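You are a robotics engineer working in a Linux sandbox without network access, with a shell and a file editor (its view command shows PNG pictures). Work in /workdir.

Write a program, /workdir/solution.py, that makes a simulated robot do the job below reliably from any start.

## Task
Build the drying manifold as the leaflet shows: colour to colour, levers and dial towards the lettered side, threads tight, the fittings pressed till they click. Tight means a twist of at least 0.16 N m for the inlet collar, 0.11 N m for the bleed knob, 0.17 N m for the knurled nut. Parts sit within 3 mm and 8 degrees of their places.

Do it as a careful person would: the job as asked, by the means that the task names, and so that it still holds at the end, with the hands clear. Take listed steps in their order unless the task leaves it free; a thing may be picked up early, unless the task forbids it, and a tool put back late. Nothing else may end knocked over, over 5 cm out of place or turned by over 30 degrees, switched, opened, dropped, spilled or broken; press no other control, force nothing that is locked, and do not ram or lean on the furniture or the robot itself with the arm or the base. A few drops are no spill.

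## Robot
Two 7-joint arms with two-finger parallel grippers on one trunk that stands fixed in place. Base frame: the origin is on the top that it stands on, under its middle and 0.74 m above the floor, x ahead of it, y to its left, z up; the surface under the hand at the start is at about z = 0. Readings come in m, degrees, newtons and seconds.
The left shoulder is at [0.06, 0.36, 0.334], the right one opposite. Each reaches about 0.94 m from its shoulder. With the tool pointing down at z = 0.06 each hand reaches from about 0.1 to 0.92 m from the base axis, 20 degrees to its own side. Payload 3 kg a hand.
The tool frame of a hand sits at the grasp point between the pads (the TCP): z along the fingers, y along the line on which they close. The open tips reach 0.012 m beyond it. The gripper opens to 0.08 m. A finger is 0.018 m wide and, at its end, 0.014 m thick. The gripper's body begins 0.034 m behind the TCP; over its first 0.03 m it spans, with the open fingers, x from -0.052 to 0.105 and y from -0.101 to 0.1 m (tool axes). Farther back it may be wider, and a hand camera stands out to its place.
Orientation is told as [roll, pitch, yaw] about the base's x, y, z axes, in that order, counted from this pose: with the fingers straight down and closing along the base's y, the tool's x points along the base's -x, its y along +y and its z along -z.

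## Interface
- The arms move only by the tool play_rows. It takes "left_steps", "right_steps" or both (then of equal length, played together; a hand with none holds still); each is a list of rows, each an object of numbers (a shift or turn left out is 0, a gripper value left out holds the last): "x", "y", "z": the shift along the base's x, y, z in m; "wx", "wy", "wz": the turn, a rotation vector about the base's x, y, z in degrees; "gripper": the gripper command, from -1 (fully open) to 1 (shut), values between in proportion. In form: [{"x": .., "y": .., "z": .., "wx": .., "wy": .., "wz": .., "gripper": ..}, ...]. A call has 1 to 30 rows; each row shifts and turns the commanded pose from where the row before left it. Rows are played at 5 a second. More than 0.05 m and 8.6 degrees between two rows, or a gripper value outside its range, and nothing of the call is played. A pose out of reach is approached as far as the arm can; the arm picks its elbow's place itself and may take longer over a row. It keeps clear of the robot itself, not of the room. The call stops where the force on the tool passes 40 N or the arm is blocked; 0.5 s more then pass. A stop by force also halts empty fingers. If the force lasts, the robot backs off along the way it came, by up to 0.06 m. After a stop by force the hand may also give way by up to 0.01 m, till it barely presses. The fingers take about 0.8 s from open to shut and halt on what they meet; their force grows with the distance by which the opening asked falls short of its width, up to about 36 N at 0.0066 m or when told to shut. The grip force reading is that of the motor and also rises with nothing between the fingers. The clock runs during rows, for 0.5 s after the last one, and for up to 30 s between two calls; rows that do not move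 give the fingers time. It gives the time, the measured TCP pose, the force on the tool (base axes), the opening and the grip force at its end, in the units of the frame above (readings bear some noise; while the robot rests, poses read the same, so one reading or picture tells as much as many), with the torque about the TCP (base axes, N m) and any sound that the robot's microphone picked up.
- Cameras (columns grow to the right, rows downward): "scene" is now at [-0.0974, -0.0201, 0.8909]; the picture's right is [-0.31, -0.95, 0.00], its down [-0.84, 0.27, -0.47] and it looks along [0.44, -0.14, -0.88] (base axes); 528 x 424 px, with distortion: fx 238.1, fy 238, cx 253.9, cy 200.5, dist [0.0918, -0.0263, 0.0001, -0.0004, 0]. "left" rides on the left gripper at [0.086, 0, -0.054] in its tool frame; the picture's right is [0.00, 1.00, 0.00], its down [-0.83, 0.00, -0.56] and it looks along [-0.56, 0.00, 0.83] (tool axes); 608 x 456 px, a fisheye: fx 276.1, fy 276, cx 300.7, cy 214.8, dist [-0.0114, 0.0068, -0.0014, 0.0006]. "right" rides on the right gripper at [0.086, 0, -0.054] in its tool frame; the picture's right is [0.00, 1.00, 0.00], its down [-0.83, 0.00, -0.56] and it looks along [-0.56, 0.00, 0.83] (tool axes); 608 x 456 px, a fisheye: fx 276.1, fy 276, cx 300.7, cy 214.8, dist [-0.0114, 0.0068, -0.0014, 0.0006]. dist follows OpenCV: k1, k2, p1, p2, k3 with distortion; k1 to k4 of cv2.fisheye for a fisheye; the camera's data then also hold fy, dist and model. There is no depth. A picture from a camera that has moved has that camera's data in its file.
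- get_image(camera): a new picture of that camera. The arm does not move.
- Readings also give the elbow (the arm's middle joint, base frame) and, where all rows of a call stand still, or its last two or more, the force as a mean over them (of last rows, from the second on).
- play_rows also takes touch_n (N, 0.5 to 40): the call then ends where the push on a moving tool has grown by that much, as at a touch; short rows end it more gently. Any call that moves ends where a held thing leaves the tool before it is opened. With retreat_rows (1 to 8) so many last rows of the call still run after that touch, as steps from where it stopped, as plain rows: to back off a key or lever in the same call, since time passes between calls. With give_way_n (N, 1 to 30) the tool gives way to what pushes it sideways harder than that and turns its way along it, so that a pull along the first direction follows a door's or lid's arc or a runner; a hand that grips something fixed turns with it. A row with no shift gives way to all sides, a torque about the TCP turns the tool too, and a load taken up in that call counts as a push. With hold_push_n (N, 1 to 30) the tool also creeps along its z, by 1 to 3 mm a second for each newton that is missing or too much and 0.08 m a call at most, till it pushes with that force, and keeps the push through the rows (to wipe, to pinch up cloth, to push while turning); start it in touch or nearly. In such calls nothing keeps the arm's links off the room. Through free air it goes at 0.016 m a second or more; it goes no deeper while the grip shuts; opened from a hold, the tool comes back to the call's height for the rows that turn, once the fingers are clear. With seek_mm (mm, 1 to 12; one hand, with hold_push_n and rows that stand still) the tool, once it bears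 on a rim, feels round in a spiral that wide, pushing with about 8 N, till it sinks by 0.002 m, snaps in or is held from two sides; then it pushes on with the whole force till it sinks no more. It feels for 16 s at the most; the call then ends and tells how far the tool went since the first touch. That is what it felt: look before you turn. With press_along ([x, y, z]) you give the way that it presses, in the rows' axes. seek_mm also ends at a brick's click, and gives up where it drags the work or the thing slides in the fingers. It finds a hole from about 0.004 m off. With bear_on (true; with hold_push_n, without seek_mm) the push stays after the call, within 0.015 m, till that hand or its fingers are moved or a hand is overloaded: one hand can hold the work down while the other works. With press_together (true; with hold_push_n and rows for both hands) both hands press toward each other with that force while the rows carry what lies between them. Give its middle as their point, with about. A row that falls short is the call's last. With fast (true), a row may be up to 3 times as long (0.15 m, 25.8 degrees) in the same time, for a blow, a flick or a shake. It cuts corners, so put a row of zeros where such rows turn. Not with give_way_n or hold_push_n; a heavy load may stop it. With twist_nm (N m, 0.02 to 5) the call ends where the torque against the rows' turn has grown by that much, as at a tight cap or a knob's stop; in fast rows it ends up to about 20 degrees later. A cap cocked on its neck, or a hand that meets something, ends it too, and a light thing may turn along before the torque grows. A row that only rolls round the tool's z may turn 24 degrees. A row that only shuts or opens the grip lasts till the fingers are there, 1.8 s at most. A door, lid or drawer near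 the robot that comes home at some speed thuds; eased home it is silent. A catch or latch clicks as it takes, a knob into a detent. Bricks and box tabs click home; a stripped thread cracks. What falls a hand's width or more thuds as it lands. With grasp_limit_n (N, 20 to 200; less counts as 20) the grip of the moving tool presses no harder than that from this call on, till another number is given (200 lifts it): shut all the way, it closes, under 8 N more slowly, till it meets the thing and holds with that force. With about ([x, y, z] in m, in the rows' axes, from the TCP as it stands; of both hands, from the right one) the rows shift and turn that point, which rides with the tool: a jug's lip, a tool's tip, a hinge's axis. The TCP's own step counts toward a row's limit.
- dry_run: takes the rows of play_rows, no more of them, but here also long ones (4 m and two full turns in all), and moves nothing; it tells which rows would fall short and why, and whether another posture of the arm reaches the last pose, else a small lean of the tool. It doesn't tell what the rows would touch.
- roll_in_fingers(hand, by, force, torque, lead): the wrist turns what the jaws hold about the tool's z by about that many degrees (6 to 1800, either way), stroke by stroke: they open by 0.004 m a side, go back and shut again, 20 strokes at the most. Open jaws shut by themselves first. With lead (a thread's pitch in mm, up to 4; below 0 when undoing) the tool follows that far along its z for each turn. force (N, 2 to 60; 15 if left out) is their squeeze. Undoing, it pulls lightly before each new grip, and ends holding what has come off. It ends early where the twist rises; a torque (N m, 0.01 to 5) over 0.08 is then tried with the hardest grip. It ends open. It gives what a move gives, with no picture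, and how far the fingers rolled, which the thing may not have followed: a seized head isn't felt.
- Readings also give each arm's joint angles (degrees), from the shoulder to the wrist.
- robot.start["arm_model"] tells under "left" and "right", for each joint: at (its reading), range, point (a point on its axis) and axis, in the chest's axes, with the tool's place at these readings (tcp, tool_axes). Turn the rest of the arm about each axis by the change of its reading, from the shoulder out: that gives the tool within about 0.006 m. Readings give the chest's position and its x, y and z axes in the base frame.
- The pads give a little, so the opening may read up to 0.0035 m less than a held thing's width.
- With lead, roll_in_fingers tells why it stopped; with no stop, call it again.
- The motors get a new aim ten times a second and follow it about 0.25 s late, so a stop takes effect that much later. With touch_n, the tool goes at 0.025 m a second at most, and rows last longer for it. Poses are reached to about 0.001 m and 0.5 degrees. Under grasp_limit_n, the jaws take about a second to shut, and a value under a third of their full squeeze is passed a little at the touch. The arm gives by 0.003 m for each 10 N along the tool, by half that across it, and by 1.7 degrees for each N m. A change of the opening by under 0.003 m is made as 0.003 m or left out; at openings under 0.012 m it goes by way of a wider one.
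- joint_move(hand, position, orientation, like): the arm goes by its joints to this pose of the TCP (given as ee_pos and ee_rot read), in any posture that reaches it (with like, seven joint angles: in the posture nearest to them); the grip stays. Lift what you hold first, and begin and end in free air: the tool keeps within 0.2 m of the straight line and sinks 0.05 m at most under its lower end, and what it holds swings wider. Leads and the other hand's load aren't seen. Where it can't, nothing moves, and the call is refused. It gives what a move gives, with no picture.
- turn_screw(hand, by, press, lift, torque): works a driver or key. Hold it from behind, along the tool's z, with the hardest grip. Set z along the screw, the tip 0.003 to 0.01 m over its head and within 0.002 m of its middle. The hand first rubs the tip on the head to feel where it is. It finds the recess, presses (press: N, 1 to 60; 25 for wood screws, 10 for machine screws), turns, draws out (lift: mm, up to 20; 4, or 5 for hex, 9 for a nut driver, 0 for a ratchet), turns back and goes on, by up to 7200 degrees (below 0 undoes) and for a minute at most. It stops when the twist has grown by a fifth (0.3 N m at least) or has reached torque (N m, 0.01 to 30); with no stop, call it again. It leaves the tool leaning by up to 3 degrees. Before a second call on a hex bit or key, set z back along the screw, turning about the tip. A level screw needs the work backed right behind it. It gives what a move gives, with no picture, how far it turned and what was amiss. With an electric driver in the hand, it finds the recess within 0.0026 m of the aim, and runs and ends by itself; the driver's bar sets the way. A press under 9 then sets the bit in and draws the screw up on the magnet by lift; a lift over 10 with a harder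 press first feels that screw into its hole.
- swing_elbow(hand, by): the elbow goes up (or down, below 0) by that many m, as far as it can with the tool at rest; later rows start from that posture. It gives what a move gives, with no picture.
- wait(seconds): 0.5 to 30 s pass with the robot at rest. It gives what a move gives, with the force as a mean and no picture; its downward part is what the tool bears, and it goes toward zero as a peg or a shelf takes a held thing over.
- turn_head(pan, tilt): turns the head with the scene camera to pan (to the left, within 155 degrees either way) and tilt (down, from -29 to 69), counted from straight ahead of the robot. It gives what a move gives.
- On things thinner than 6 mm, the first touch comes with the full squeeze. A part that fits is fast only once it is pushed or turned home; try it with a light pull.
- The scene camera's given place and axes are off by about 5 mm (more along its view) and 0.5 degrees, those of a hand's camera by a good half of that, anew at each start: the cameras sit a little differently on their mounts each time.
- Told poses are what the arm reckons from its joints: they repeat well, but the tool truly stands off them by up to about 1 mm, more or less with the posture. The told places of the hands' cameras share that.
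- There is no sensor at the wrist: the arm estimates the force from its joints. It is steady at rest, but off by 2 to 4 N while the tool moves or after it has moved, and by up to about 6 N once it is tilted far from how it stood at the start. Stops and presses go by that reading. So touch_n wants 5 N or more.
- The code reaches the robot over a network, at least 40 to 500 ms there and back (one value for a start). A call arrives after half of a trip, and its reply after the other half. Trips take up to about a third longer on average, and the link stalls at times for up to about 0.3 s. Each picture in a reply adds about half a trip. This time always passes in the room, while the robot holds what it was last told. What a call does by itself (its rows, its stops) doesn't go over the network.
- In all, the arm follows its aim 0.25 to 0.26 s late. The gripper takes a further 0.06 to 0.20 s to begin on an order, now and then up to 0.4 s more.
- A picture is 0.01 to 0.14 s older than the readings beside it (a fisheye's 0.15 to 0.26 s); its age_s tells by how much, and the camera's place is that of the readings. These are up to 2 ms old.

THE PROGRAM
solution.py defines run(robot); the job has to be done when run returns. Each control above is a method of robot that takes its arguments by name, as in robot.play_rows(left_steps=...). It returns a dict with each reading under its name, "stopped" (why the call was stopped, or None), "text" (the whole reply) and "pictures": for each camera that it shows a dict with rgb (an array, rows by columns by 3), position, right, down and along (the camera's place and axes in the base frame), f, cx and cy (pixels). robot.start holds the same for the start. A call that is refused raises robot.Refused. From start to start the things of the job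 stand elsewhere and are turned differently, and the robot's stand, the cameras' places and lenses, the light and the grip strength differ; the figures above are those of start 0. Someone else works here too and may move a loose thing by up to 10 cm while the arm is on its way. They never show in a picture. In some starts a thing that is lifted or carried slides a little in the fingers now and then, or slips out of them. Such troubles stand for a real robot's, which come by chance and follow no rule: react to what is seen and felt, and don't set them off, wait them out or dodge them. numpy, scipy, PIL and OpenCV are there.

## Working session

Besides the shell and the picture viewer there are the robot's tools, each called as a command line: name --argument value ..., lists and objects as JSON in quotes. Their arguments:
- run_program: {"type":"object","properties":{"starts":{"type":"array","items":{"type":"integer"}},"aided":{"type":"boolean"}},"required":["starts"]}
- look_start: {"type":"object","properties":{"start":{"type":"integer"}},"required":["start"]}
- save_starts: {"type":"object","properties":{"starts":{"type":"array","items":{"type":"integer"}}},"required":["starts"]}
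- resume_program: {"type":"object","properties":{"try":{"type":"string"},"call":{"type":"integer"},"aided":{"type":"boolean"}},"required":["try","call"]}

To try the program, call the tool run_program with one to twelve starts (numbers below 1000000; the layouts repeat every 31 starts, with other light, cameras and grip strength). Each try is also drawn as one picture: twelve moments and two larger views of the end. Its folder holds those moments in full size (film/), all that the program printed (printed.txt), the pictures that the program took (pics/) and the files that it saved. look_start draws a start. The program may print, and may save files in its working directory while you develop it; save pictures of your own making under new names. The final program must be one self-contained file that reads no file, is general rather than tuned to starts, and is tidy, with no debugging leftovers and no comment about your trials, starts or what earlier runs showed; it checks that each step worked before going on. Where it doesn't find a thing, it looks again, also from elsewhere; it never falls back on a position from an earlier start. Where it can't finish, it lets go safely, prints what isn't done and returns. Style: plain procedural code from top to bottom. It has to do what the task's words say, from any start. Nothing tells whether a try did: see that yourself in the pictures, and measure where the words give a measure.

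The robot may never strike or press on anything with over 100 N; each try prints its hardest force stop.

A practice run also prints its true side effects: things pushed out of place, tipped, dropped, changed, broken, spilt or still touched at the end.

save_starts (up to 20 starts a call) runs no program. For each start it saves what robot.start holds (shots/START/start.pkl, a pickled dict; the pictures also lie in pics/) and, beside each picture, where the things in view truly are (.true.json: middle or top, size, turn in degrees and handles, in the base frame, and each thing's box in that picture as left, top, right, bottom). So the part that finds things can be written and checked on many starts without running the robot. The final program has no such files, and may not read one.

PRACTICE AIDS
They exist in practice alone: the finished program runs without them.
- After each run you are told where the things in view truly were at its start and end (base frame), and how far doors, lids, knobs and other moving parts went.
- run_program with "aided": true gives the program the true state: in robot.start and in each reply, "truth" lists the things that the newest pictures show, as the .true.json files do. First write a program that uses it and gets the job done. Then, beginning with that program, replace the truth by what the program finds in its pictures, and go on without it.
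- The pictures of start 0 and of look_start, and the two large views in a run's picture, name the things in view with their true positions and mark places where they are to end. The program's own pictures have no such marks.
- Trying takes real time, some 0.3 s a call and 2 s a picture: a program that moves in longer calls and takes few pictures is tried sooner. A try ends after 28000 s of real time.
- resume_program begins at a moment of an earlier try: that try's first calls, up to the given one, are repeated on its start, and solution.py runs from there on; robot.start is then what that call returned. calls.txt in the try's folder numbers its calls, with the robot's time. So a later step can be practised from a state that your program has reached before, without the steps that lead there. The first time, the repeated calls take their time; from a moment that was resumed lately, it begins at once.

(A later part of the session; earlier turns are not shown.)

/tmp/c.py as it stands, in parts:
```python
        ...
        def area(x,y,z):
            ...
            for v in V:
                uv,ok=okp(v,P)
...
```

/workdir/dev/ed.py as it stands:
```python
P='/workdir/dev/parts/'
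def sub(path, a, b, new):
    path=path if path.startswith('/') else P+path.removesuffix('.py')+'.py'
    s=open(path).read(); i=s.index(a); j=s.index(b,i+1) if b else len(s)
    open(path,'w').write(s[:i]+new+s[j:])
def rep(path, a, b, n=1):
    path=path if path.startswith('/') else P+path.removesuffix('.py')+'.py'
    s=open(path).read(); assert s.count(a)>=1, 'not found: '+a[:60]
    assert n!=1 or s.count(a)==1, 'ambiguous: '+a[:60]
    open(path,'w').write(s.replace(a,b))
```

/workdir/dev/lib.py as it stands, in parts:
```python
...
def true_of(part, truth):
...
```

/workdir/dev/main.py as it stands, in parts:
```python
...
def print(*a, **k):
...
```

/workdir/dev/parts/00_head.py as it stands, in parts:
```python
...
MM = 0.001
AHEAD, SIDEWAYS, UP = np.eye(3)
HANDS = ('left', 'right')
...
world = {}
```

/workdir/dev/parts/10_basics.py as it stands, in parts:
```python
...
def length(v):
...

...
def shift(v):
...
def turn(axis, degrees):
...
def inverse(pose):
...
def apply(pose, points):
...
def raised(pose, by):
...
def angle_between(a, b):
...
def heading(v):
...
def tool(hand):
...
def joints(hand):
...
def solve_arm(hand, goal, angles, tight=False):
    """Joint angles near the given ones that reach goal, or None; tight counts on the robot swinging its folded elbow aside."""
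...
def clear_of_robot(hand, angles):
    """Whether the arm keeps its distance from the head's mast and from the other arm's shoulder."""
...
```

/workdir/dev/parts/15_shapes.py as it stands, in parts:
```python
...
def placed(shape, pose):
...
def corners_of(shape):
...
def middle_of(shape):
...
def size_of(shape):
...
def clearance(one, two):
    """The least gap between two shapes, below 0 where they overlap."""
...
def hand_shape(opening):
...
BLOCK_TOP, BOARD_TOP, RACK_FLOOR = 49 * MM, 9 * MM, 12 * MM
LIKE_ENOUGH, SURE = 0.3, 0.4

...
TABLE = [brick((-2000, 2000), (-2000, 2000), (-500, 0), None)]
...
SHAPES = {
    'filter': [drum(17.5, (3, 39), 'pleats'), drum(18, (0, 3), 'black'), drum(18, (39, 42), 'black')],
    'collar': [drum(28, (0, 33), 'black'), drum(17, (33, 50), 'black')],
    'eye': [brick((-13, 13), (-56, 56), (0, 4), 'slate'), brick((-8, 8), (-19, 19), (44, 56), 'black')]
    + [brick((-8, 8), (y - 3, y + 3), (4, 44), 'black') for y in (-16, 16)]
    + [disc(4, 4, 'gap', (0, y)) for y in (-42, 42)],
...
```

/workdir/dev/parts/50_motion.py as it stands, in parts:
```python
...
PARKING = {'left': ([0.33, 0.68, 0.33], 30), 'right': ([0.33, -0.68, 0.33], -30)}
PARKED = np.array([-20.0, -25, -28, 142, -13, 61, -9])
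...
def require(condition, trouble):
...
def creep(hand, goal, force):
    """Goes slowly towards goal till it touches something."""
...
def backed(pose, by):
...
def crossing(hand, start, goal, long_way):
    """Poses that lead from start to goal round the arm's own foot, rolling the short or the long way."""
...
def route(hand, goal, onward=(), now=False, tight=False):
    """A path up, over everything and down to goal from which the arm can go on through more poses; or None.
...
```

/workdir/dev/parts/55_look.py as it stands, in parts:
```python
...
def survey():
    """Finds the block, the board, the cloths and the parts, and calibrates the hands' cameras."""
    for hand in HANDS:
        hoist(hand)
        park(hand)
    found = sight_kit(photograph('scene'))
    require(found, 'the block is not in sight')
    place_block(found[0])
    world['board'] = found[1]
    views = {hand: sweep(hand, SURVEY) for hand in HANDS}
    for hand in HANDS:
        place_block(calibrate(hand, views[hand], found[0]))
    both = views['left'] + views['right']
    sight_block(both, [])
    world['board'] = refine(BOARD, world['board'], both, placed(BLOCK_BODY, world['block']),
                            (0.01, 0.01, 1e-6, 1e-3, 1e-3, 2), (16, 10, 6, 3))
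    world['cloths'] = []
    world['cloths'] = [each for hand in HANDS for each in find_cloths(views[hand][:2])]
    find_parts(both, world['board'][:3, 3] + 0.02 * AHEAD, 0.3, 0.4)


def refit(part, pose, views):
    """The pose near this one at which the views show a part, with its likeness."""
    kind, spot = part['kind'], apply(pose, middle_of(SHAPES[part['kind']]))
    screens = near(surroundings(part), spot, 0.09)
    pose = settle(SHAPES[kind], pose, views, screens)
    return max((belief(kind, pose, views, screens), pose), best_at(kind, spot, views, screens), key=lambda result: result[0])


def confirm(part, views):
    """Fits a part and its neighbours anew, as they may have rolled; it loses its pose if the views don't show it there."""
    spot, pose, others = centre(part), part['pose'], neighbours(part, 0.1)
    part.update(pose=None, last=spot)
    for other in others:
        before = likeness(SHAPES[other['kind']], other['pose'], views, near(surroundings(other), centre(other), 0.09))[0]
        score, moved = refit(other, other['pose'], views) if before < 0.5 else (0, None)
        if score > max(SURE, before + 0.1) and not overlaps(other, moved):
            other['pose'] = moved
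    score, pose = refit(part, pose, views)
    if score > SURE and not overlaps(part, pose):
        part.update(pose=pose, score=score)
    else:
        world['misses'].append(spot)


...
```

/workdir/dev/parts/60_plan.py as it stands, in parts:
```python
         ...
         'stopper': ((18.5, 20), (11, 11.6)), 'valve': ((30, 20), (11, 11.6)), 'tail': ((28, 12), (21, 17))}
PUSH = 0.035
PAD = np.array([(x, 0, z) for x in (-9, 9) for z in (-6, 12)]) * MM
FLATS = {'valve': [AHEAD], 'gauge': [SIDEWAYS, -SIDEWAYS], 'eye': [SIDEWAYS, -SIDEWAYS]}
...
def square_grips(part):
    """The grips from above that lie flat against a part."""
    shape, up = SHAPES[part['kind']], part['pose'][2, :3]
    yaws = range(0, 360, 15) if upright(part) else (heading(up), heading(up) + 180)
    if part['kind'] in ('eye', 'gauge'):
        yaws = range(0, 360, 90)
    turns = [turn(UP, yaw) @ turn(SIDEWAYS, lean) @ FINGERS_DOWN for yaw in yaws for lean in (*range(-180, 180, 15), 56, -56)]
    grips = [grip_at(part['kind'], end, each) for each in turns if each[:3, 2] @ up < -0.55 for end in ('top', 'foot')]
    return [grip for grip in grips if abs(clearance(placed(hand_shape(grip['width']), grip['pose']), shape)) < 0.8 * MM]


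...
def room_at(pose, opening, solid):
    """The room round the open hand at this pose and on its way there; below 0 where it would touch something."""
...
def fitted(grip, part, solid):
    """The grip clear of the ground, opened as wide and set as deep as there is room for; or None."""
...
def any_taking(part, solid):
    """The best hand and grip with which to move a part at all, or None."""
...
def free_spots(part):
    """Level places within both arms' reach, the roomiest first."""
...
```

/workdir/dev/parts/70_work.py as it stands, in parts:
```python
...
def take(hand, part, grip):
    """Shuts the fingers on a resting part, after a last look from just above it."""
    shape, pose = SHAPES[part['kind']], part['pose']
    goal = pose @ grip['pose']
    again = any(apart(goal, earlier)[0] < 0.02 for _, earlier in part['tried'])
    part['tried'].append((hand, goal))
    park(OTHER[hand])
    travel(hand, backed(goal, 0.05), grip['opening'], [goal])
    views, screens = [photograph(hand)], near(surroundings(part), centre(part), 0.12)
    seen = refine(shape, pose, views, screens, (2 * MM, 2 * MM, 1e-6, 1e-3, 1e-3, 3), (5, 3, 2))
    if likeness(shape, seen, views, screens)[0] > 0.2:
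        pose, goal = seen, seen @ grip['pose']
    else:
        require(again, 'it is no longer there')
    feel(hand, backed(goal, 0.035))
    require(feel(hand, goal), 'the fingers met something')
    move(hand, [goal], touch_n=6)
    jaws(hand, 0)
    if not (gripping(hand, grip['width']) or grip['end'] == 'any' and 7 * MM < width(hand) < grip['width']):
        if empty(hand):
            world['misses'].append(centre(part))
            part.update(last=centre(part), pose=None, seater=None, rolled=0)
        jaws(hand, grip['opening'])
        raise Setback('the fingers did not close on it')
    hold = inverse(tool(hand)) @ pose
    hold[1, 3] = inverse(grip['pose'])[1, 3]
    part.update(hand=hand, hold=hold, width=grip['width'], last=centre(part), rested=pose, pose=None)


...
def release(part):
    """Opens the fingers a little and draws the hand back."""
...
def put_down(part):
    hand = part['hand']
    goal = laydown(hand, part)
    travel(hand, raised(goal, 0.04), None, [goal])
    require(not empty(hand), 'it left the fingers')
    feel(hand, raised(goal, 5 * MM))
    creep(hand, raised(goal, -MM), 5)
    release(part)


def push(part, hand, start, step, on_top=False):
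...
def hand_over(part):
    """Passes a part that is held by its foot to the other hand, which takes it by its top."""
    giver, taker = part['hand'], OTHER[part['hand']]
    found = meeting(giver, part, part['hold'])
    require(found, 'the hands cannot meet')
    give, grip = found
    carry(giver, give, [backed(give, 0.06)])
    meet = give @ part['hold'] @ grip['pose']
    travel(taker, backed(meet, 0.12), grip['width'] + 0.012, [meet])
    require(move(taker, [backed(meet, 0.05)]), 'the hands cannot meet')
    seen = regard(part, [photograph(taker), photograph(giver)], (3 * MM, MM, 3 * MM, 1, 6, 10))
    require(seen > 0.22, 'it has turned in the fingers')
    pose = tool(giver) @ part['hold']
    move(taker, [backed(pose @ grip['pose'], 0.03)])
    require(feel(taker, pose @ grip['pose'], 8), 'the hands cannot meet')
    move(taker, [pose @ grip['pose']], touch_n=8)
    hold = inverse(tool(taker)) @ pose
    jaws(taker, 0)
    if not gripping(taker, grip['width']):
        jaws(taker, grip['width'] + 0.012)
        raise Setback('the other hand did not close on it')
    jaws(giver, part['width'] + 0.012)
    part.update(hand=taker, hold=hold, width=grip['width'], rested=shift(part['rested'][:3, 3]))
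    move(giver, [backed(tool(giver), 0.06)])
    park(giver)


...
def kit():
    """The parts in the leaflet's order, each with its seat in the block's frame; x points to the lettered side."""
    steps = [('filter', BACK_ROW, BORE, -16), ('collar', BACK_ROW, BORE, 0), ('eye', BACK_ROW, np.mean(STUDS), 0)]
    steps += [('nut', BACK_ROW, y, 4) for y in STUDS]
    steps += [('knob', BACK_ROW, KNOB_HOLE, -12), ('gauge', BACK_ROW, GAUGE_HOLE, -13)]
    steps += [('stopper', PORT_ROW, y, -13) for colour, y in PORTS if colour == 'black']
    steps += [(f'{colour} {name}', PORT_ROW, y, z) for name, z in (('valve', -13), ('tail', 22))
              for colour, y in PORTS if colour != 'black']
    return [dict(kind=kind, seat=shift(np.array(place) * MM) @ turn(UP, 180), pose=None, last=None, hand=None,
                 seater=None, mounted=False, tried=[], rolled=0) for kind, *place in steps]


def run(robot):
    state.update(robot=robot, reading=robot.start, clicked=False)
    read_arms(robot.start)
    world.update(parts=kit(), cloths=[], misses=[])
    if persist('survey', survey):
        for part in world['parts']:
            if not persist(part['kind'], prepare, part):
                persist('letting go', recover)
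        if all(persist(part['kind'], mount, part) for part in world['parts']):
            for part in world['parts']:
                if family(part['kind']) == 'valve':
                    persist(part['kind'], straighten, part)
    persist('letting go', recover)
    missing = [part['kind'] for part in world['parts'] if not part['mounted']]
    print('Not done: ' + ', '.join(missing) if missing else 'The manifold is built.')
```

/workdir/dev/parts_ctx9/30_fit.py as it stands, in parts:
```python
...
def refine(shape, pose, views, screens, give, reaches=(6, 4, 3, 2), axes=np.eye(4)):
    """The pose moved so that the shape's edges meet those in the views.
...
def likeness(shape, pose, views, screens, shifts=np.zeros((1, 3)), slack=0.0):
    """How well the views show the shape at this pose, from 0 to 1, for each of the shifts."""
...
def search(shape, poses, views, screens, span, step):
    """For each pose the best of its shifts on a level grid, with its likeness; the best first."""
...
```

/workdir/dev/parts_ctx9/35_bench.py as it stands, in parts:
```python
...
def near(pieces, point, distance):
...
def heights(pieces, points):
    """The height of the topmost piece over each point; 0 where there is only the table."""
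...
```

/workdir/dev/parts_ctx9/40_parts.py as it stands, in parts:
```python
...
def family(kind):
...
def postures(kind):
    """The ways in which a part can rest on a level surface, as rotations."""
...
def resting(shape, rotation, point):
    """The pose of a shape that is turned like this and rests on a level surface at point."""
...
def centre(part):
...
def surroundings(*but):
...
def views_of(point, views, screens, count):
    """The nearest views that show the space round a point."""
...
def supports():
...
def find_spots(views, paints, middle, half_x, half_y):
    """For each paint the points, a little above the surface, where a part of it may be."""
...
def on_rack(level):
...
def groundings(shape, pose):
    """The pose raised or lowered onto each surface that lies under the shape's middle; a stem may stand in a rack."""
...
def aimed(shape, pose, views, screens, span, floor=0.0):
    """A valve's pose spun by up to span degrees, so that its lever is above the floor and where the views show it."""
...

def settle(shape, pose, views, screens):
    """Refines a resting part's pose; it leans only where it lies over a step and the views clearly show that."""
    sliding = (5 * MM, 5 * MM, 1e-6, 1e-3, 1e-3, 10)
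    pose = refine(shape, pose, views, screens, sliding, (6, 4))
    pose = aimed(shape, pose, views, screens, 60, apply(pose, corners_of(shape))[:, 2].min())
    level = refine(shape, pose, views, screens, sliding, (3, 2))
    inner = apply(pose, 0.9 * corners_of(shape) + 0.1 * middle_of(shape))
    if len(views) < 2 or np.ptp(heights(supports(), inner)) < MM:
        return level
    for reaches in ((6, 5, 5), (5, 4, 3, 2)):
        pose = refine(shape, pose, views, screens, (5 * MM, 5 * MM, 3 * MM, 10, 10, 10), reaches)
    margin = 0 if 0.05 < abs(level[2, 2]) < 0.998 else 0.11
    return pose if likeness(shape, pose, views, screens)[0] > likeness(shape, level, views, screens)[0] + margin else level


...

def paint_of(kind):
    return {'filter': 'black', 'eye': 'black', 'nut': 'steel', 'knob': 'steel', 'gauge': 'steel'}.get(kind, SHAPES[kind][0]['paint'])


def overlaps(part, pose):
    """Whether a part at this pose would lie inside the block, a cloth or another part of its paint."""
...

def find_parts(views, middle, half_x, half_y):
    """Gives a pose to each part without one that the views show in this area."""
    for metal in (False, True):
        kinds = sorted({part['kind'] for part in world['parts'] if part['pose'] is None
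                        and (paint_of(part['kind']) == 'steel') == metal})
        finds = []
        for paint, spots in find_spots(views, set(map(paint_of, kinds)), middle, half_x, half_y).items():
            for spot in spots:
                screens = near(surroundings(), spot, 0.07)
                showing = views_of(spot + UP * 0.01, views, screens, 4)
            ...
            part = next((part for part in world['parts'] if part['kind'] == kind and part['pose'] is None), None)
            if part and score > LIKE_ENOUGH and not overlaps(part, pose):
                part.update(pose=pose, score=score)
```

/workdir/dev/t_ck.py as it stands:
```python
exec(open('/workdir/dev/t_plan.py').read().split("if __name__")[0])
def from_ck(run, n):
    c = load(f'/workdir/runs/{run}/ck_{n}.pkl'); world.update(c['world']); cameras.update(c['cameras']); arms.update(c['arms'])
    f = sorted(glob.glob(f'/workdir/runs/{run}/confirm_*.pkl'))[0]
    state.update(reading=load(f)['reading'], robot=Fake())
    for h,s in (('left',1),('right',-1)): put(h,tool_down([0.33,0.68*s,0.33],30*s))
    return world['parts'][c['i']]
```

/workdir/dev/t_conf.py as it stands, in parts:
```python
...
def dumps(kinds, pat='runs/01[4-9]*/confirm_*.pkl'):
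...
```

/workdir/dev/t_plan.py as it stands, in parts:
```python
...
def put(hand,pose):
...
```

```bash
cd /workdir && export OMP_NUM_THREADS=1 OPENBLAS_NUM_THREADS=1 && cat > /tmp/t1.py <<'E'
exec(open('/workdir/dev/t_ck.py').read())
p=from_ck('036_start182',562); p['tried']=[]
print(p['pose'])
solid=near(surroundings(p),centre(p),0.25)+TABLE
for g in square_grips(p):
    goal=p['pose']@g['pose']; z=goal[:3,2]
    if angle_between(z,-UP)>40 and goal[2,0]>0 and -20<heading(-z)<120:
        f=fitted(g,p,solid)
        s=''
        if f:
            goal=p['pose']@f['pose']
            for h in HANDS:
                a=joints(h); 
                for pose in crossing(h,tool(h),raised(backed(goal,0.15),0.1),False)+[backed(goal,0.15),backed(goal,0.05),goal]:
                    a=solve_arm(h,pose,a) if a is not None else None
                s+=f" {h} {None if a is None else (a.round(), clear_of_robot(h,a))} {bool(route(h,backed(goal,0.05),[goal]))}"
        print(g['end'],'lean',round(angle_between(z,-UP)),'az',round(heading(-z)),f and round(f['cost'],1),s)
E
python /tmp/t1.py
```

```text
[[ 1.   -0.02 -0.    0.14]
 [-0.02 -1.   -0.   -0.27]
 [-0.    0.   -1.    0.02]
 [ 0.    0.    0.    1.  ]]
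top lean 45 az 119 None 
foot lean 45 az 119 None 
top lean 45 az 104 None 
foot lean 45 az 104 1.0  left None False right None False
top lean 45 az 89 None 
foot lean 45 az 89 0.0  left None False right (array([ 45.,  13.,  16., 172., -34.,  43.,   7.]), True) True
top lean 45 az 74 None 
foot lean 45 az 74 0.0  left None False right (array([ 39.,  13.,  16., 171., -24.,  43.,   7.]), True) True
top lean 45 az 59 None 
foot lean 45 az 59 0.0  left (array([ 60.,  43.,  23., 110., 100.,  17.,  35.]), False) False right (array([ 33.,  13.,  15., 171., -15.,  43.,   6.]), True) True
top lean 45 az 44 None 
foot lean 45 az 44 0.0  left (array([ 56.,  44.,  24., 111.,  75.,  25.,  45.]), False) False right (array([ 28.,  13.,  15., 171.,  -5.,  42.,   5.]), True) True
top lean 45 az 29 None 
foot lean 45 az 29 0.0  left (array([ 55.,  46.,  22., 107.,  56.,  35.,  50.]), False) False right (array([ 22.,  13.,  15., 171.,   5.,  41.,   4.]), True) True
top lean 45 az 14 None 
foot lean 45 az 14 0.0  left (array([ 55.,  49.,  20., 101.,  43.,  47.,  50.]), False) False right (array([ 16.,  12.,  16., 172.,  16.,  40.,   3.]), True) True
top lean 45 az -1 None 
foot lean 45 az -1 0.0  left (array([58., 52., 18., 92., 33., 59., 47.]), False) False right None False
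top lean 45 az -16 None 
foot lean 45 az -16 None 
```

```bash
cd /workdir && python dev/lg.py 036_start183 | awk '/== mount 10/{f=1} /== mount 11/{f=0} f' | cut -c1-200 | head -40; echo;  python dev/lg.py 036_start180 | grep -B9 -A3 '!! [en]' | cut -c1-200 | head -70
```

```text
== mount 10 blue valve call 1139 t 1794 real 1698
 confirm blue valve pic104 n2 0.68 at [390.6 10. 36.] tilt 0 err [1.6 -0. -0.] tt 0 yaw -180 true -180.0
 take blue valve left top w20 o34 cost 0.0 lean 0
 joints before [-152. 59. 117. 138. -50. 83. 21.] [330.6 -680.6 328.6]
 #1151 joint_move r hand: right, position: [0.33, -0.68, 0.33], orientation: [0, 0, -30], like: [-20.0, -25.0, -28.0, 142.0, -13.0, 61.0, -9.0] p[329.7 -679.9 330.1] f[-0.4, 2.0, -1.1] w79.9
 taken pic105 w19.7
 #1160 l row 3: the held thing left the tool p[392.8 10.9 93.9] f[-0.1, -0.4, 2.4] w0.0
!! blue valve: it left the fingers
== mount 10 blue valve call 1166 t 1848 real 1746
 joints before [146. 46. -109. 128. 44. 76. 76.] [370.3 -8.8 330.]
 #1186 joint_move l hand: left, position: [0.33, 0.68, 0.33], orientation: [0, 0, 30], like: [-20.0, -25.0, -28.0, 142.0, -13.0, 61.0, -9.0] p[329.9 679.7 330.1] f[-0.8, -1.9, 0.7] w79.9
 confirm blue valve pic110 n2 0.35 nopose true [[0.403, 0.046, 0.021]]
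!! blue valve: not found
== mount 10 blue valve call 1289 t 2088 real 1926
 joints before [-154. 58. 118. 138. -49. 82. 20.] [329. 680. 329.7]
 #1302 joint_move l hand: left, position: [0.33, 0.68, 0.33], orientation: [0, 0, 30], like: [-20.0, -25.0, -28.0, 142.0, -13.0, 61.0, -9.0] p[330.4 679.9 329.8] f[-0.3, -1.8, -0.8] w79.9
!! blue valve: not found
== mount 10 blue valve call 1445 t 2396 real 2183
 joints before [-154. 56. 118. 138. -48. 81. 19.] [331.6 679.7 331.2]
 #1458 joint_move l hand: left, position: [0.33, 0.68, 0.33], orientation: [0, 0, 30], like: [-20.0, -25.0, -28.0, 142.0, -13.0, 61.0, -9.0] p[330.6 679.5 330.] f[1.1, -2.8, -1.6] w79.9
 confirm blue valve pic211 n2 0.54 at [402.6 46.4 19.4] tilt 123 err [-0.4 0.4 -1.6] tt 123
 take blue valve left foot w12 o26 cost 1.0 lean 12
 taken pic212 w10.9
 regard after pic214 0.48 at [386.9 -26. 225.5] tilt 65 err [-0.1 1. -0.5] tt 67
 handed w19.7
 regard after pic215 0.35 at [360.7 -206. 129.4] tilt 0 err [2.7 -0. -0.6] tt 1 yaw 178 true 178.0
 #1613 r row 8: touch p[367.6 -206.7 85.5] f[-0.3, 0.3, 0.3] w19.7
 #1614 r hp7 p[367.7 -206.8 81.4] f[-2.5, 3.3, 6.4] w19.7
 #1615 r hp7 p[367.6 -206.8 81.2] f[-0.3, 2.2, 7.1] w19.7
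 entered rise 3.3
 #1616 r hp26, give_way_n: 4 heard: snap p[368. -207. 76.1] f[-3.2, -1.4, 25.8] w19.7
 #1617 r hp4, give_way_n: 4 p[368. -207.1 76.2] f[1.1, 3.3, 3.3] w19.7
 release rise -1.7
 inspect pic216 0.43 rise -0.8 at [363.4 -207.3 59.6] tilt 0 err [1.4 -0.3 -0.4] tt 0 yaw -179 true -180.0

 #394 r row 4: touch p[233.7 -508.2 31.5] f[2.5, 1.7, -1.9] w37.8
 release rise -40.2
 confirm eye pic53 n2 0.71 at [233. -509.7 36.8] tilt 8 err [-1. -0.7 0.8] tt 8 yaw 152 true -28.0
== free 2 eye call 405 t 843 real 809
 take eye right top w16 o30 cost 6.4 lean 53
 taken pic54 w15.6
 put down eye w15.6
 #421 r row 4: touch p[231.6 -514.2 63.6] f[-0.1, 1.7, 1.3] w15.6
 release rise -40.2
!! eye: no hand can get at it
 joints before [50. 62. -117. 137. 52. 86. -63.] [329.6 -681.2 328.8]
 #430 joint_move r hand: right, position: [0.33, -0.68, 0.33], orientation: [0, 0, -30], like: [-20.0, -25.0, -28.0, 142.0, -13.0, 61.0, -9.0] p[329.9 -680.1 330.2] f[0.2, 0.4, -1.0] w25.5
== mount 2 eye call 430 t 895 real 840
 confirm eye pic56 n2 0.68 at [231.5 -509.6 36.6] tilt 8 err [-2.5 -0.6 0.6] tt 8 yaw 149 true -29.0
== free 2 eye call 439 t 910 real 849
 take eye right top w16 o30 cost 7.3 lean 52
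 taken pic57 w15.6
 put down eye w15.6
   (7 dry)
 joints before [10. -46. -5. 163. -43. 98. -48.] [261.2 -486.6 329.7]
 #462 joint_move r hand: right, position: [0.33, -0.68, 0.33], orientation: [0, 0, -30], like: [-20.0, -25.0, -28.0, 142.0, -13.0, 61.0, -9.0] p[330. -679.7 330.6] f[1.2, 0.6, -1.4] w15.6
!! eye: out of reach
 put down eye w15.6
 release rise -32.0
== mount 2 eye call 477 t 971 real 897
--
 release rise 0.1
 inspect pic70 0.80 rise 0.7 at [433.6 -130.7 63.3] tilt 0 err [-0.4 -0.7 -0.7] tt 0
== mount 4 nut call 690 t 1391 real 1284
 confirm nut pic72 n2 0.75 at [141. -63.1 9.6] tilt 180 err [-0. -0.1 -0.4] tt 180
 take nut left foot w16 o30 cost 0.0 lean 0
 taken pic73 w12.9
 regard after pic75 0.65 at [380.7 -16. 220.1] tilt 94 err [0.7 -1. 0.1] tt 90
 #728 SHORT r p[380.2 -34.6 218.6] q[110. -98. -99. 157. 63. -0. -209.] [right hand out of reach, approached as far as the arm can: row 1 (row 1: joint 2, 7 at its end (1 is at the shoulder); short by
 #729 SHORT r p[381.1 -32.8 219.5] q[110. -99. -98. 156. 63. -1. -209.] [right hand out of reach, approached as far as the arm can: row 1 (row 1: joint 2, 7 at its end (1 is at the shoulder); short by
!! nut: the hands cannot meet
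 put down nut w12.9
 #742 l row 3: touch p[235.9 -57.7 35.5] f[0.9, 2.4, 0.8] w12.9
 release rise -24.6
```

```bash
cd /workdir && cp -r dev/parts dev/parts_ctx10 && cat dev/t_conf.py; ls runs/*/confirm_*.pkl | wc -l; du -sh runs; df -h /workdir | tail -1
```

```text
exec(open('/workdir/dev/lib.py').read())
def dumps(kinds, pat='runs/01[4-9]*/confirm_*.pkl'):
    for f in sorted(glob.glob(pat)):
        c = load(f); p = c['world']['parts'][c['i']]
        if family(p['kind']) not in kinds: continue
        world.clear(); world.update(c['world']); world.setdefault('misses', []); cameras.update(c['cameras'])
        for q in world['parts']: q.setdefault('seater', None)
        for v in c['views']: develop(v)
        yield f, c, p
read_arms(load('/workdir/shots/0/start.pkl'))
1966
13G	runs
/dev/vda        252G   15G   67G  18% /
```

```bash
cd /workdir && export OMP_NUM_THREADS=1 OPENBLAS_NUM_THREADS=1 && cat > /tmp/e1.py <<'E'
exec(open('/workdir/dev/ed.py').read())
sub('40_parts','def settle(','def paint_of(','''def loosened(shape, pose, views, screens):
    """Refines the pose of a part that may lean any way."""
    for reaches in ((6, 5, 5), (5, 4, 3, 2)):
        pose = refine(shape, pose, views, screens, (5 * MM, 5 * MM, 3 * MM, 10, 10, 10), reaches)
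    return pose


def settle(shape, pose, views, screens):
    """Refines a resting part's pose; one that was level leans only where it lies over a step and the views clearly show that."""
    sliding = (5 * MM, 5 * MM, 1e-6, 1e-3, 1e-3, 10)
    pose = refine(shape, pose, views, screens, sliding, (6, 4))
    pose = aimed(shape, pose, views, screens, 60, apply(pose, corners_of(shape))[:, 2].min())
    level = refine(shape, pose, views, screens, sliding, (3, 2))
    inner = apply(pose, 0.9 * corners_of(shape) + 0.1 * middle_of(shape))
    leans = 0.05 < abs(level[2, 2]) < 0.998
    if len(views) < 2 or not (leans or np.ptp(heights(supports(), inner)) > MM):
        return level
    pose = loosened(shape, pose, views, screens)
    gain = likeness(shape, pose, views, screens)[0] - likeness(shape, level, views, screens)[0]
    return pose if gain > (0 if leans else 0.11) else level


def belief(kind, pose, views, screens):
    """A find's likeness, less where it lies on the block."""
    on_block = heights(supports(), apply(pose, middle_of(SHAPES[kind]))[None])[0] > BLOCK_TOP - MM
    return likeness(SHAPES[kind], pose, views, screens)[0] - 0.15 * on_block


def likeliest(finds):
    return max(finds, key=lambda find: find[0], default=(0, None))


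def level_at(kind, spot, views, screens):
    """The likeliest pose near a spot of a part that rests on a level surface, with its likeness."""
    shape = SHAPES[kind]
    ground = heights(supports(), spot[None])[0]
    poses = [resting(shape, way, np.r_[spot[:2], ground]) for way in postures(kind)]
    if on_rack(ground):
        poses += [resting(shape, way, np.r_[spot[:2], RACK_FLOOR]) for way in postures(kind) if way[2, 2] > 0.9]
    found = search(shape, poses, views[:2], screens, 3 * MM * (4 + int(size_of(shape) / 0.014)), 3 * MM)
    poses = [pose for _, pose in found[:5]] + [pose for _, pose in found[5:] if abs(pose[2, 2]) > 0.9][:3]
    if kind == 'gauge':
        poses += [pose @ turn(UP, 180) for pose in poses]
    found = search(shape, [each for pose in poses for each in groundings(shape, pose)], views[:3], screens, 9 * MM, 3 * MM)
    poses = [settle(shape, pose, views, screens) for score, pose in found[:3] if score > max(0.3, 0.8 * found[0][0])]
    return likeliest((belief(kind, pose, views, screens), pose) for pose in poses)


def leaning_at(kind, spot, views, screens):
    """The likeliest pose near a spot of a part that leans on its stem or on something else, with its likeness."""
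    shape, ground = SHAPES[kind], np.r_[spot[:2], heights(supports(), spot[None])[0]]
    rolls = range(0, 360, 90) if family(kind) in FLATS else [0]
    poses = [resting(shape, turn(UP, yaw) @ turn(SIDEWAYS, tilt) @ turn(UP, roll), ground)
             for yaw in range(0, 360, 20) for tilt in (30, 58, 122, 150) for roll in rolls]
    found = search(shape, poses, views[:2], screens, 3 * MM * (4 + int(size_of(shape) / 0.014)), 3 * MM)
    poses = [raised(pose, by * MM) for _, pose in found[:5] for by in range(-12, 9, 4)]
    found = search(shape, poses, views[:3], screens, 9 * MM, 3 * MM)
    poses = [loosened(shape, aimed(shape, pose, views, screens, 60), views, screens) for score, pose in found[:3] if score > 0.3]
    return likeliest((belief(kind, pose, views, screens) - 0.06, pose) for pose in poses)


def best_at(kind, spot, views, screens, toppled):
    """The likeliest pose of a part of this kind near a spot, with its likeness; a toppled one may lean."""
    found = level_at(kind, spot, views, screens)
    if toppled and found[0] < 0.55 and len(views) > 1:
        found = likeliest([found, leaning_at(kind, spot, views, screens)])
    return found


''')
sub('40_parts','def find_parts(',None,'''def doubt(kind, pose):
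    """How much less a find counts for the times that the part was looked or felt for there in vain."""
    middle = apply(pose, middle_of(SHAPES[kind]))
    return 0.08 * sum(length(middle - miss) < 0.012 for miss in world['misses'])


def find_parts(views, middle, half_x, half_y, toppled=True):
    """Gives a pose to each part without one that the views show in this area."""
    for metal in (False, True):
        kinds = sorted({part['kind'] for part in world['parts'] if part['pose'] is None
                        and (paint_of(part['kind']) == 'steel') == metal})
        finds = []
        for paint, spots in find_spots(views, set(map(paint_of, kinds)), middle, half_x, half_y).items():
            for spot in spots:
                screens = near(surroundings(), spot, 0.07)
                showing = views_of(spot + UP * 0.01, views, screens, 4)
                finds += [(*best_at(kind, spot, showing, screens, toppled), kind) for kind in kinds
                          if showing and paint_of(kind) == paint]
        finds = [find for find in finds if find[0] > LIKE_ENOUGH]
        for score, pose, kind in sorted(finds, key=lambda find: doubt(find[2], find[1]) - find[0]):
            part = next((part for part in world['parts'] if part['kind'] == kind and part['pose'] is None), None)
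            if part and not overlaps(part, pose):
                part.update(pose=pose, score=score)
''')
rep('55_look',"0.02 * AHEAD, 0.3, 0.4)","0.02 * AHEAD, 0.3, 0.4, toppled=False)")
rep('55_look',"return max((belief(kind, pose, views, screens), pose), best_at(kind, spot, views, screens), key=lambda result: result[0])",
 "return likeliest([(belief(kind, pose, views, screens), pose), best_at(kind, spot, views, screens, True)])")
E
python /tmp/e1.py && cat > /tmp/t2.py <<'E'
exec(open('/workdir/dev/t_conf.py').read())
for pat,kind in (('036_start184','knob'),('036_start161','gauge'),('036_start183','valve')):
    for f,c,p in dumps([kind],f'runs/{pat}/confirm_*.pkl'):
        if pat.endswith('183') and p['kind']!='blue valve': continue
        t=true_of(p,c['truth'])
        if t is None: continue
        spot=np.array(t['centre'])+(0.004,-0.003,0); p['pose']=None
        if not views_of(spot,c['views'],[],2): continue
        screens=near(surroundings(p),spot,0.09); out=''
        for fn in (level_at,leaning_at):
            t0=time.time(); s,pose=fn(p['kind'],spot,c['views'],screens)
            out+=f" | {s:.2f} "+('' if pose is None else f"err {(apply(pose,middle_of(SHAPES[p['kind']]))-t['centre'])*1000} tilt {angle_between(pose[:3,2],UP):.0f}")+f" {time.time()-t0:.1f}s"
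        print(f[-20:],'tt',t['tilt'],out)
E
python /tmp/t2.py
```

```text
t184/confirm_052.pkl tt 0  | 0.82 err [-0.8  -0.28 -0.98] tilt 0 0.3s | 0.53 err [-3.27  1.3   1.33] tilt 28 0.4s
t184/confirm_055.pkl tt 0  | 0.71 err [ 0.18 -0.84  0.02] tilt 0 0.2s | 0.66 err [-0.18 -0.73 -1.05] tilt 1 0.4s
t184/confirm_058.pkl tt 50  | 0.33 err [-4.65 -4.63  2.02] tilt 0 0.2s | 0.63 err [ 0.29  0.15 -1.59] tilt 47 0.5s
t184/confirm_063.pkl tt 50  | 0.33 err [-8.18 -3.89  2.02] tilt 0 0.2s | 0.70 err [ 0.34  0.   -0.85] tilt 49 0.5s
t184/confirm_147.pkl tt 50  | 0.26 err [-12.98  15.     1.92] tilt 90 0.1s | 0.25 err [ 1.08  4.83 -0.8 ] tilt 58 0.3s
t161/confirm_075.pkl tt 90  | 0.73 err [0.26 0.54 0.15] tilt 90 0.4s | 0.37 err [-22.13 -11.27  15.3 ] tilt 27 1.9s
t161/confirm_080.pkl tt 0  | 0.29 err [19.81 18.9  -0.56] tilt 0 0.4s | 0.23 err [ 41.63  -5.42 -12.63] tilt 59 1.7s
t161/confirm_085.pkl tt 0  | 0.57 err [ 0.23  1.32 -0.56] tilt 0 0.3s | 0.18 err [26.74 -2.69  8.92] tilt 145 1.7s
t161/confirm_099.pkl tt 0  | 0.40 err [ 38.4   -2.59 -23.85] tilt 90 0.2s | 0.35 err [  2.32  26.56 -12.97] tilt 56 1.2s
t161/confirm_116.pkl tt 0  | 0.45 err [ 2.95  1.56 -0.56] tilt 0 0.2s | 0.33 err [39.82 -8.24  1.97] tilt 29 1.1s
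t161/confirm_133.pkl tt 0  | 0.31 err [ 0.08  2.1  -0.56] tilt 0 0.4s | 0.29 err [ 5.66  2.27 -0.4 ] tilt 27 1.7s
t161/confirm_164.pkl tt 0  | 0.32 err [ 0.42  1.66 -0.56] tilt 0 0.4s | 0.22 err [18.04 17.3  -4.47] tilt 27 1.8s
t161/confirm_181.pkl tt 0  | 0.32 err [ 0.4   1.27 -0.56] tilt 0 0.4s | 0.32 err [ 6.07  1.49 -0.65] tilt 27 1.8s
t161/confirm_195.pkl tt 0  | 0.28 err [20.92 18.48 -0.56] tilt 0 0.4s | 0.31 err [ 17.6  -11.37 -11.82] tilt 34 2.4s
t161/confirm_233.pkl tt 0  | 0.30 err [19.64 19.01 -0.56] tilt 0 0.5s | 0.24 err [ 24.55  15.91 -13.72] tilt 30 2.2s
t161/confirm_250.pkl tt 0  | 0.30 err [25.76 19.28 -0.56] tilt 0 0.4s | 0.32 err [ 18.75 -10.46 -10.7 ] tilt 33 1.8s
t161/confirm_267.pkl tt 0  | 0.32 err [ 0.19  1.29 -0.56] tilt 0 0.4s | 0.29 err [ 4.09  1.64 -2.83] tilt 25 1.9s
t161/confirm_281.pkl tt 0  | 0.30 err [25.59 20.14 -0.56] tilt 0 0.4s | 0.30 err [ 17.71 -11.02 -11.71] tilt 34 2.0s
t161/confirm_298.pkl tt 0  | 0.30 err [20.85 18.89 -0.56] tilt 0 0.4s | 0.27 err [ 17.14 -11.28 -11.67] tilt 33 1.7s
t161/confirm_329.pkl tt 0  | 0.33 err [ 0.23  0.73 -0.56] tilt 0 0.6s | 0.26 err [ 24.05  16.03 -12.68] tilt 29 2.1s
t183/confirm_104.pkl tt 0  | 0.68 err [ 1.56 -0.05 -0.  ] tilt 0 0.6s | 0.59 err [ 2.61 -0.34 -0.66] tilt 4 1.3s
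t183/confirm_110.pkl tt 123  | 0.42 err [ 5.71 14.77 -8.59] tilt 63 0.4s | 0.59 err [ 0.19  1.37 -2.99] tilt 123 1.2s
t183/confirm_211.pkl tt 123  | 0.53 err [ -4.61  -2.33 -10.77] tilt 90 1.1s | 0.62 err [-0.3   0.25 -1.4 ] tilt 126 2.9s
```

```bash
cd /workdir && export OMP_NUM_THREADS=1 OPENBLAS_NUM_THREADS=1 && cat > /tmp/t2.py <<'E'
exec(open('/workdir/dev/t_conf.py').read())
import random
for pat,kind in (('036_start184/confirm_058','knob'),('036_start161/confirm_080','gauge')):
    for f,c,p in dumps([kind],f'runs/{pat}.pkl'):
        screens=near(surroundings(p),centre(p),0.09); shape=SHAPES[p['kind']]
        print(f, likeness(shape,p['pose'],c['views'],screens), likeness(shape,settle(shape,p['pose'],c['views'],screens),c['views'],screens))
# empty places
out={}
for f,c,p in dumps(['knob','gauge','nut','valve','stopper'],'runs/029_start1[2-3]*/confirm_*.pkl'):
    if p['pose'] is None: continue
    shape=SHAPES[p['kind']]
    for a in (0,120,240):
        pose=shift(turn(UP,a)[:3,0]*0.06)@p['pose']; s=apply(pose,middle_of(shape))
        if near(surroundings(p)[3:],s,0.025) or np.ptp(heights(supports(),np.array([s,centre(p)])))>MM: continue
        screens=near(surroundings(),s,0.09)
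        out.setdefault(family(p['kind']),[]).append(likeness(shape,settle(shape,pose,c['views'],screens),c['views'],screens)[0])
for k,v in out.items(): print(k,len(v),np.percentile(v,[50,90,100]))
E
python /tmp/t2.py
```

```text
runs/036_start184/confirm_058.pkl [0.] [0.]
runs/036_start161/confirm_080.pkl [0.23] [0.33]
stopper 32 [0.   0.02 0.07]
valve 53 [0.   0.02 0.04]
nut 50 [0.04 0.08 0.16]
gauge 14 [0.05 0.09 0.11]
knob 5 [0.02 0.08 0.08]
```

```bash
cd /workdir && export OMP_NUM_THREADS=1 OPENBLAS_NUM_THREADS=1 && cat > /tmp/e1.py <<'E'
exec(open('/workdir/dev/ed.py').read())
rep('55_look',"""    return likeliest([(belief(kind, pose, views, screens), pose), best_at(kind, spot, views, screens, True)])""",
"""    found = best_at(kind, spot, views, screens, True)
    return likeliest([(belief(kind, pose, views, screens), pose)] + [found] * int(found[0] > SURE))""")
rep('55_look',"""    if score > SURE and not overlaps(part, pose):
        part.update(pose=pose, score=score)
    else:
        world['misses'].append(spot)""","""    if score > (FAINT if part['set_down'] else SURE) and not overlaps(part, pose):
        part.update(pose=pose, score=score)
    else:
        part['set_down'] = False
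        world['misses'].append(spot)""")
rep('15_shapes',"LIKE_ENOUGH, SURE = 0.3, 0.4","FAINT, LIKE_ENOUGH, SURE = 0.22, 0.3, 0.4")
rep('70_work',"require(seen > 0.22,","require(seen > FAINT,")
rep('70_work',"""    creep(hand, raised(goal, -MM), 5)
    release(part)
""","""    creep(hand, raised(goal, -MM), 5)
    release(part)
    part['set_down'] = True
""")
rep('70_work',"last=centre(part), rested=pose, pose=None)","last=centre(part), rested=pose, pose=None, set_down=False)")
rep('70_work',"seater=None, mounted=False, tried=[]","seater=None, mounted=False, set_down=False, tried=[]")
rep('40_parts',"return 0.08 * sum(","return 0.12 * sum(")
rep('40_parts',"""        finds = [find for find in finds if find[0] > LIKE_ENOUGH]
        for score, pose, kind in sorted(finds, key=lambda find: doubt(find[2], find[1]) - find[0]):""","""        finds = [(score - doubt(kind, pose), pose, kind) for score, pose, kind in finds if score > LIKE_ENOUGH]
        for score, pose, kind in sorted(finds, key=lambda find: -find[0]):""")
rep('40_parts',"if part and not overlaps(part, pose):","if part and score > LIKE_ENOUGH and not overlaps(part, pose):")
rep('55_look',"""    world['cloths'] = []
""","""    world.update(cloths=[], misses=[])
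""")
rep('70_work',"world.update(parts=kit(), cloths=[], misses=[])","world.update(parts=kit(), cloths=[])")
rep('60_plan',"for lean in (*range(-180, 180, 15), 56, -56)]","for lean in LEANS]")
rep('60_plan',"PUSH = 0.035\n","LEANS = [*range(-180, 180, 15), 34, 56, 124, 146, -34, -56, -124, -146]\nPUSH = 0.035\n")
E
python /tmp/e1.py; cat > /tmp/t1.py <<'E'
exec(open('/workdir/dev/t_ck.py').read())
p=from_ck('036_start180',405); p['tried']=[]
hand,grip=any_taking(p,surroundings(p)); goal=p['pose']@grip['pose']; put(hand,raised(goal,0.04))
print(hand, goal.round(2), grip['pose'].round(2))
p.update(hand=hand,hold=inverse(grip['pose']),width=grip['width'],last=centre(p),rested=p['pose'],pose=None)
part=p; shape, hold, solid = SHAPES[part['kind']], part['hold'], surroundings(part) + TABLE
opening = min(np.ptp(apply(hold, corners_of(shape))[:, 1]) + 8 * MM, 0.08); print(opening)
for spot in free_spots(part):
    s=''
    for yaw in (0, 90, -90, 180, 45, -45, 135, -135):
        pose = resting(shape, turn(UP, yaw) @ shift(-part['rested'][:3, 3]) @ part['rested'], spot)
        goal = pose @ inverse(hold)
        goal = raised(goal, max(0, spot[2] + 1.5 * MM - apply(goal, corners_of(hand_shape(opening)))[:, 2].min()))
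        a=room_at(goal, opening, solid) > 3 * MM; b=clearance(placed(shape, raised(pose, 0.012)), solid) > 0.01
        s+=' '+('H' if not a else 'S' if not b else 'ok' if route(hand, raised(goal, 0.04), [goal, backed(goal, 0.05), raised(backed(goal, 0.05), 0.1)]) else 'R')
    print((spot*1000).round(),s)
E
python /tmp/t1.py; cat dev/t_plan.py | head -30
```

```text
right [[-0.86  0.47 -0.2   0.23]
 [ 0.41  0.87  0.25 -0.51]
 [ 0.3   0.14 -0.95  0.03]
 [ 0.    0.    0.    1.  ]] [[ 0.97 -0.    0.26  0.  ]
 [-0.   -1.   -0.    0.  ]
 [ 0.26  0.   -0.97  0.03]
 [ 0.    0.    0.    1.  ]]
0.08
[235. -60.   9.]  R R R S R R S R
[265. -80.   9.]  S H R H R R R R
[230.  15.   9.]  S H S S S S S H
[230. -25.   9.]  R S R S R S H R
[ 235. -100.    9.]  R R R R R R R R
[ 295. -100.    9.]  H H H S H H H R
[ 265. -120.    9.]  R H R R R R R R
[ 295. -140.    9.]  H H H S H H H R
[305. -65.   9.]  S H H H H H H H
[ 285. -175.    9.]  R H H R R H H R
[260.  35.   9.]  S H H H H S H H
[160.   0.   0.]  S S R S S S S S
[160. -35.   0.]  H S S S S S S S
[160.  35.   0.]  S S R S S S S S
[215. 110.   9.]  S H S S H R R S
[160. -70.   0.]  S S S S S S S S
[160.  70.   0.]  S S S S S S H S
[485.  70.   9.]  S H H S S H R S
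[280. 170.   0.]  H H H H H H H S
[280. 110.   9.]  H H S H H S H S
exec(open('/workdir/dev/lib.py').read())
from multiprocessing import Pool
class Fake:
    Refused=KeyError
    def dry_run(self,**k): return {'every row is in reach':1}
def put(hand,pose):
    q=solve_arm(hand,pose,PARKED)
    r=state['reading']; r[hand+'_ee_pos']=pose[:3,3]; r[hand+'_ee_rot']=Rotation.from_matrix((pose@inverse(FINGERS_DOWN))[:3,:3]).as_euler('xyz',degrees=True); r[hand+'_joint angles']=q
def setup(k):
    d=load(surveys()[k]); state.update(reading=d['start'],robot=Fake()); read_arms(d['start'])
    w=load(f'/workdir/dev/cache/w{k}.pkl'); world.update(w); world['parts']=kit(); world['misses']=[]
    for p,o in zip(world['parts'],w['parts']): p['pose']=o['pose']; p['score']=1
    for h,s in (('left',1),('right',-1)): put(h,tool_down([0.33,0.68*s,0.33],30*s))
def desc(p,c):
    g=c[1]; return f"{c[0][0]}{g['end'][0]}{angle_between((p['pose']@g['pose'])[:3,2],-UP):.0f}/{(g['opening']-g['width'])*1000:.0f}"
def topview(p,half=.11,cell=.0011):
    c=centre(p); g=level_grid(c,half,half,cell); h=heights(surroundings(p),g); m=heights(body(p),g)>0
    im=cv2.applyColorMap(np.uint8(np.clip(h*2500,0,255)),cv2.COLORMAP_JET)[...,::-1].copy(); im[m]=255
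    return np.ascontiguousarray(im[::-1,::-1])
name=lambda p:''.join(w[:3] for w in p['kind'].split())
out=[]
def locate(p): pass
def pick(h,p,g):
    out.append(f"[{name(p)} {h[0]}{g['end'][0]}{g['cost']:.0f}]"); p['tried'].append((h,p['pose']@g['pose'])); p.update(hand=h,hold=inverse(g['pose']),rested=p['pose'],last=centre(p),pose=None)
def put_down(p):
    h=p['hand']; pose=laydown(h,p)@p['hold']; p['hand']=None
    if apart(pose,p['rested'])[0]<1e-6: out.append('NOPLACE')
    p['pose']=pose
def push(p,h,start,step,sink=0): out.append(f"<{'roll' if sink else 'push'} {name(p)}>"); p["tried"].append((h,start)); p["pose"]=shift((0.5 if sink else 0.8)*step)@p['pose']
def one(k):
```

```bash
cd /workdir && export OMP_NUM_THREADS=1 OPENBLAS_NUM_THREADS=1 && cat >> /tmp/t1.py <<'E'
print(joints(hand))
def follow(hand, path, angles, tight):
    for index, pose in enumerate(path):
        before=angles
        angles = solve_arm(hand, pose, angles, tight)
        if angles is None or (index > 0 and not clear_of_robot(hand, angles)):
            print('   fail',index,len(path),(pose[:3,3]*1000).round(),'None' if angles is None else 'body',before.round())
            return False
    return True
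spot=np.array([0.235,-0.1,0.009])
for yaw in (0,45,90,135,180):
    pose = resting(shape, turn(UP, yaw) @ shift(-part['rested'][:3, 3]) @ part['rested'], spot); goal = pose @ inverse(hold)
    print(yaw); route(hand, raised(goal, 0.04), [goal, backed(goal, 0.05), raised(backed(goal, 0.05), 0.1)])
E
python /tmp/t1.py | tail -16
```

```text
nan
0
   fail 0 10 [ 233. -509.  169.] None nan
   fail 0 20 [ 233. -509.  169.] None nan
45
   fail 0 10 [ 233. -509.  169.] None nan
   fail 0 18 [ 233. -509.  169.] None nan
90
   fail 0 10 [ 233. -509.  169.] None nan
   fail 0 17 [ 233. -509.  169.] None nan
135
   fail 0 11 [ 233. -509.  169.] None nan
   fail 0 15 [ 233. -509.  169.] None nan
180
   fail 0 13 [ 233. -509.  169.] None nan
   fail 0 13 [ 233. -509.  169.] None nan
```

```bash
cd /workdir && export OMP_NUM_THREADS=1 OPENBLAS_NUM_THREADS=1 && python - <<'E'
s=open('/workdir/dev/t_plan.py').read()
s=s.replace("    q=solve_arm(hand,pose,PARKED)\n","""    q=solve_arm(hand,pose,PARKED)
    path=None if length(pose[:2,3]-PARKING[hand][0][:2])<0.01 else route(hand,pose)
    if path:
        q=joints(hand)
        for each in path: q=solve_arm(hand,each,q,True)
""")
open('/workdir/dev/t_plan.py','w').write(s)
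E
python /tmp/t1.py | tail -38;  python dev/lg.py 036_start180 | grep -E 'eye' | cut -c1-150 | head -30
```

```text
 [ 0.    0.    0.    1.  ]]
0.08
[235. -60.   9.]  R R R S R R S R
[265. -80.   9.]  S H R H R R R R
[230.  15.   9.]  S H S S S S S H
[230. -25.   9.]  R S R S R S H R
[ 235. -100.    9.]  R R R R R R R R
[ 295. -100.    9.]  H H H S H H H R
[ 265. -120.    9.]  R H R R R R R R
[ 295. -140.    9.]  H H H S H H H R
[305. -65.   9.]  S H H H H H H H
[ 285. -175.    9.]  R H H R R H H R
[260.  35.   9.]  S H H H H S H H
[160.   0.   0.]  S S R S S S S S
[160. -35.   0.]  H S S S S S S S
[160.  35.   0.]  S S R S S S S S
[215. 110.   9.]  S H S S H R R S
[160. -70.   0.]  S S S S S S S S
[160.  70.   0.]  S S S S S S H S
[485.  70.   9.]  S H H S S H R S
[280. 170.   0.]  H H H H H H H S
[280. 110.   9.]  H H S H H S H S
nan
0
   fail 0 10 [ 233. -509.  169.] None nan
   fail 0 20 [ 233. -509.  169.] None nan
45
   fail 0 10 [ 233. -509.  169.] None nan
   fail 0 18 [ 233. -509.  169.] None nan
90
   fail 0 10 [ 233. -509.  169.] None nan
   fail 0 17 [ 233. -509.  169.] None nan
135
   fail 0 11 [ 233. -509.  169.] None nan
   fail 0 15 [ 233. -509.  169.] None nan
180
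   fail 0 13 [ 233. -509.  169.] None nan
   fail 0 13 [ 233. -509.  169.] None nan
== mount 2 eye call 257 t 542 real 602
 confirm eye pic38 n2 0.68 at [232.3 -505.7 36.2] tilt 7 err [-2.7 1.3 0.2] tt 8 yaw 151 true -28.0
== free 2 eye call 267 t 563 real 617
 take eye right foot w38 o52 cost 1.5 lean 18
 put down eye w37.8
 confirm eye pic41 n2 0.72 at [233.9 -506.9 36.9] tilt 8 err [-1.1 -0.9 0.9] tt 8 yaw 152 true -28.0
== free 2 eye call 294 t 622 real 661
 take eye right top w16 o30 cost 1.9 lean 23
 put down eye w15.6
 confirm eye pic44 n2 0.72 at [233.3 -507. 37.] tilt 8 err [-1.7 -1. 1.] tt 9 yaw 152 true -28.0
== free 2 eye call 322 t 677 real 701
 take eye right foot w38 o52 cost 2.6 lean 19
 put down eye w37.8
 confirm eye pic47 n2 0.70 at [234.1 -508.3 36.7] tilt 8 err [-0.9 -0.3 0.7] tt 8 yaw 152 true -28.0
== free 2 eye call 350 t 734 real 738
 take eye right top w16 o30 cost 2.9 lean 23
 put down eye w15.6
 confirm eye pic50 n2 0.71 at [233.5 -508.4 36.8] tilt 8 err [-1.5 -0.4 0.8] tt 8 yaw 152 true -28.0
== free 2 eye call 378 t 788 real 776
 take eye right foot w38 o52 cost 6.0 lean 48
 put down eye w37.8
 confirm eye pic53 n2 0.71 at [233. -509.7 36.8] tilt 8 err [-1. -0.7 0.8] tt 8 yaw 152 true -28.0
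== free 2 eye call 405 t 843 real 809
 take eye right top w16 o30 cost 6.4 lean 53
 put down eye w15.6
!! eye: no hand can get at it
== mount 2 eye call 430 t 895 real 840
 confirm eye pic56 n2 0.68 at [231.5 -509.6 36.6] tilt 8 err [-2.5 -0.6 0.6] tt 8 yaw 149 true -29.0
== free 2 eye call 439 t 910 real 849
 take eye right top w16 o30 cost 7.3 lean 52
```

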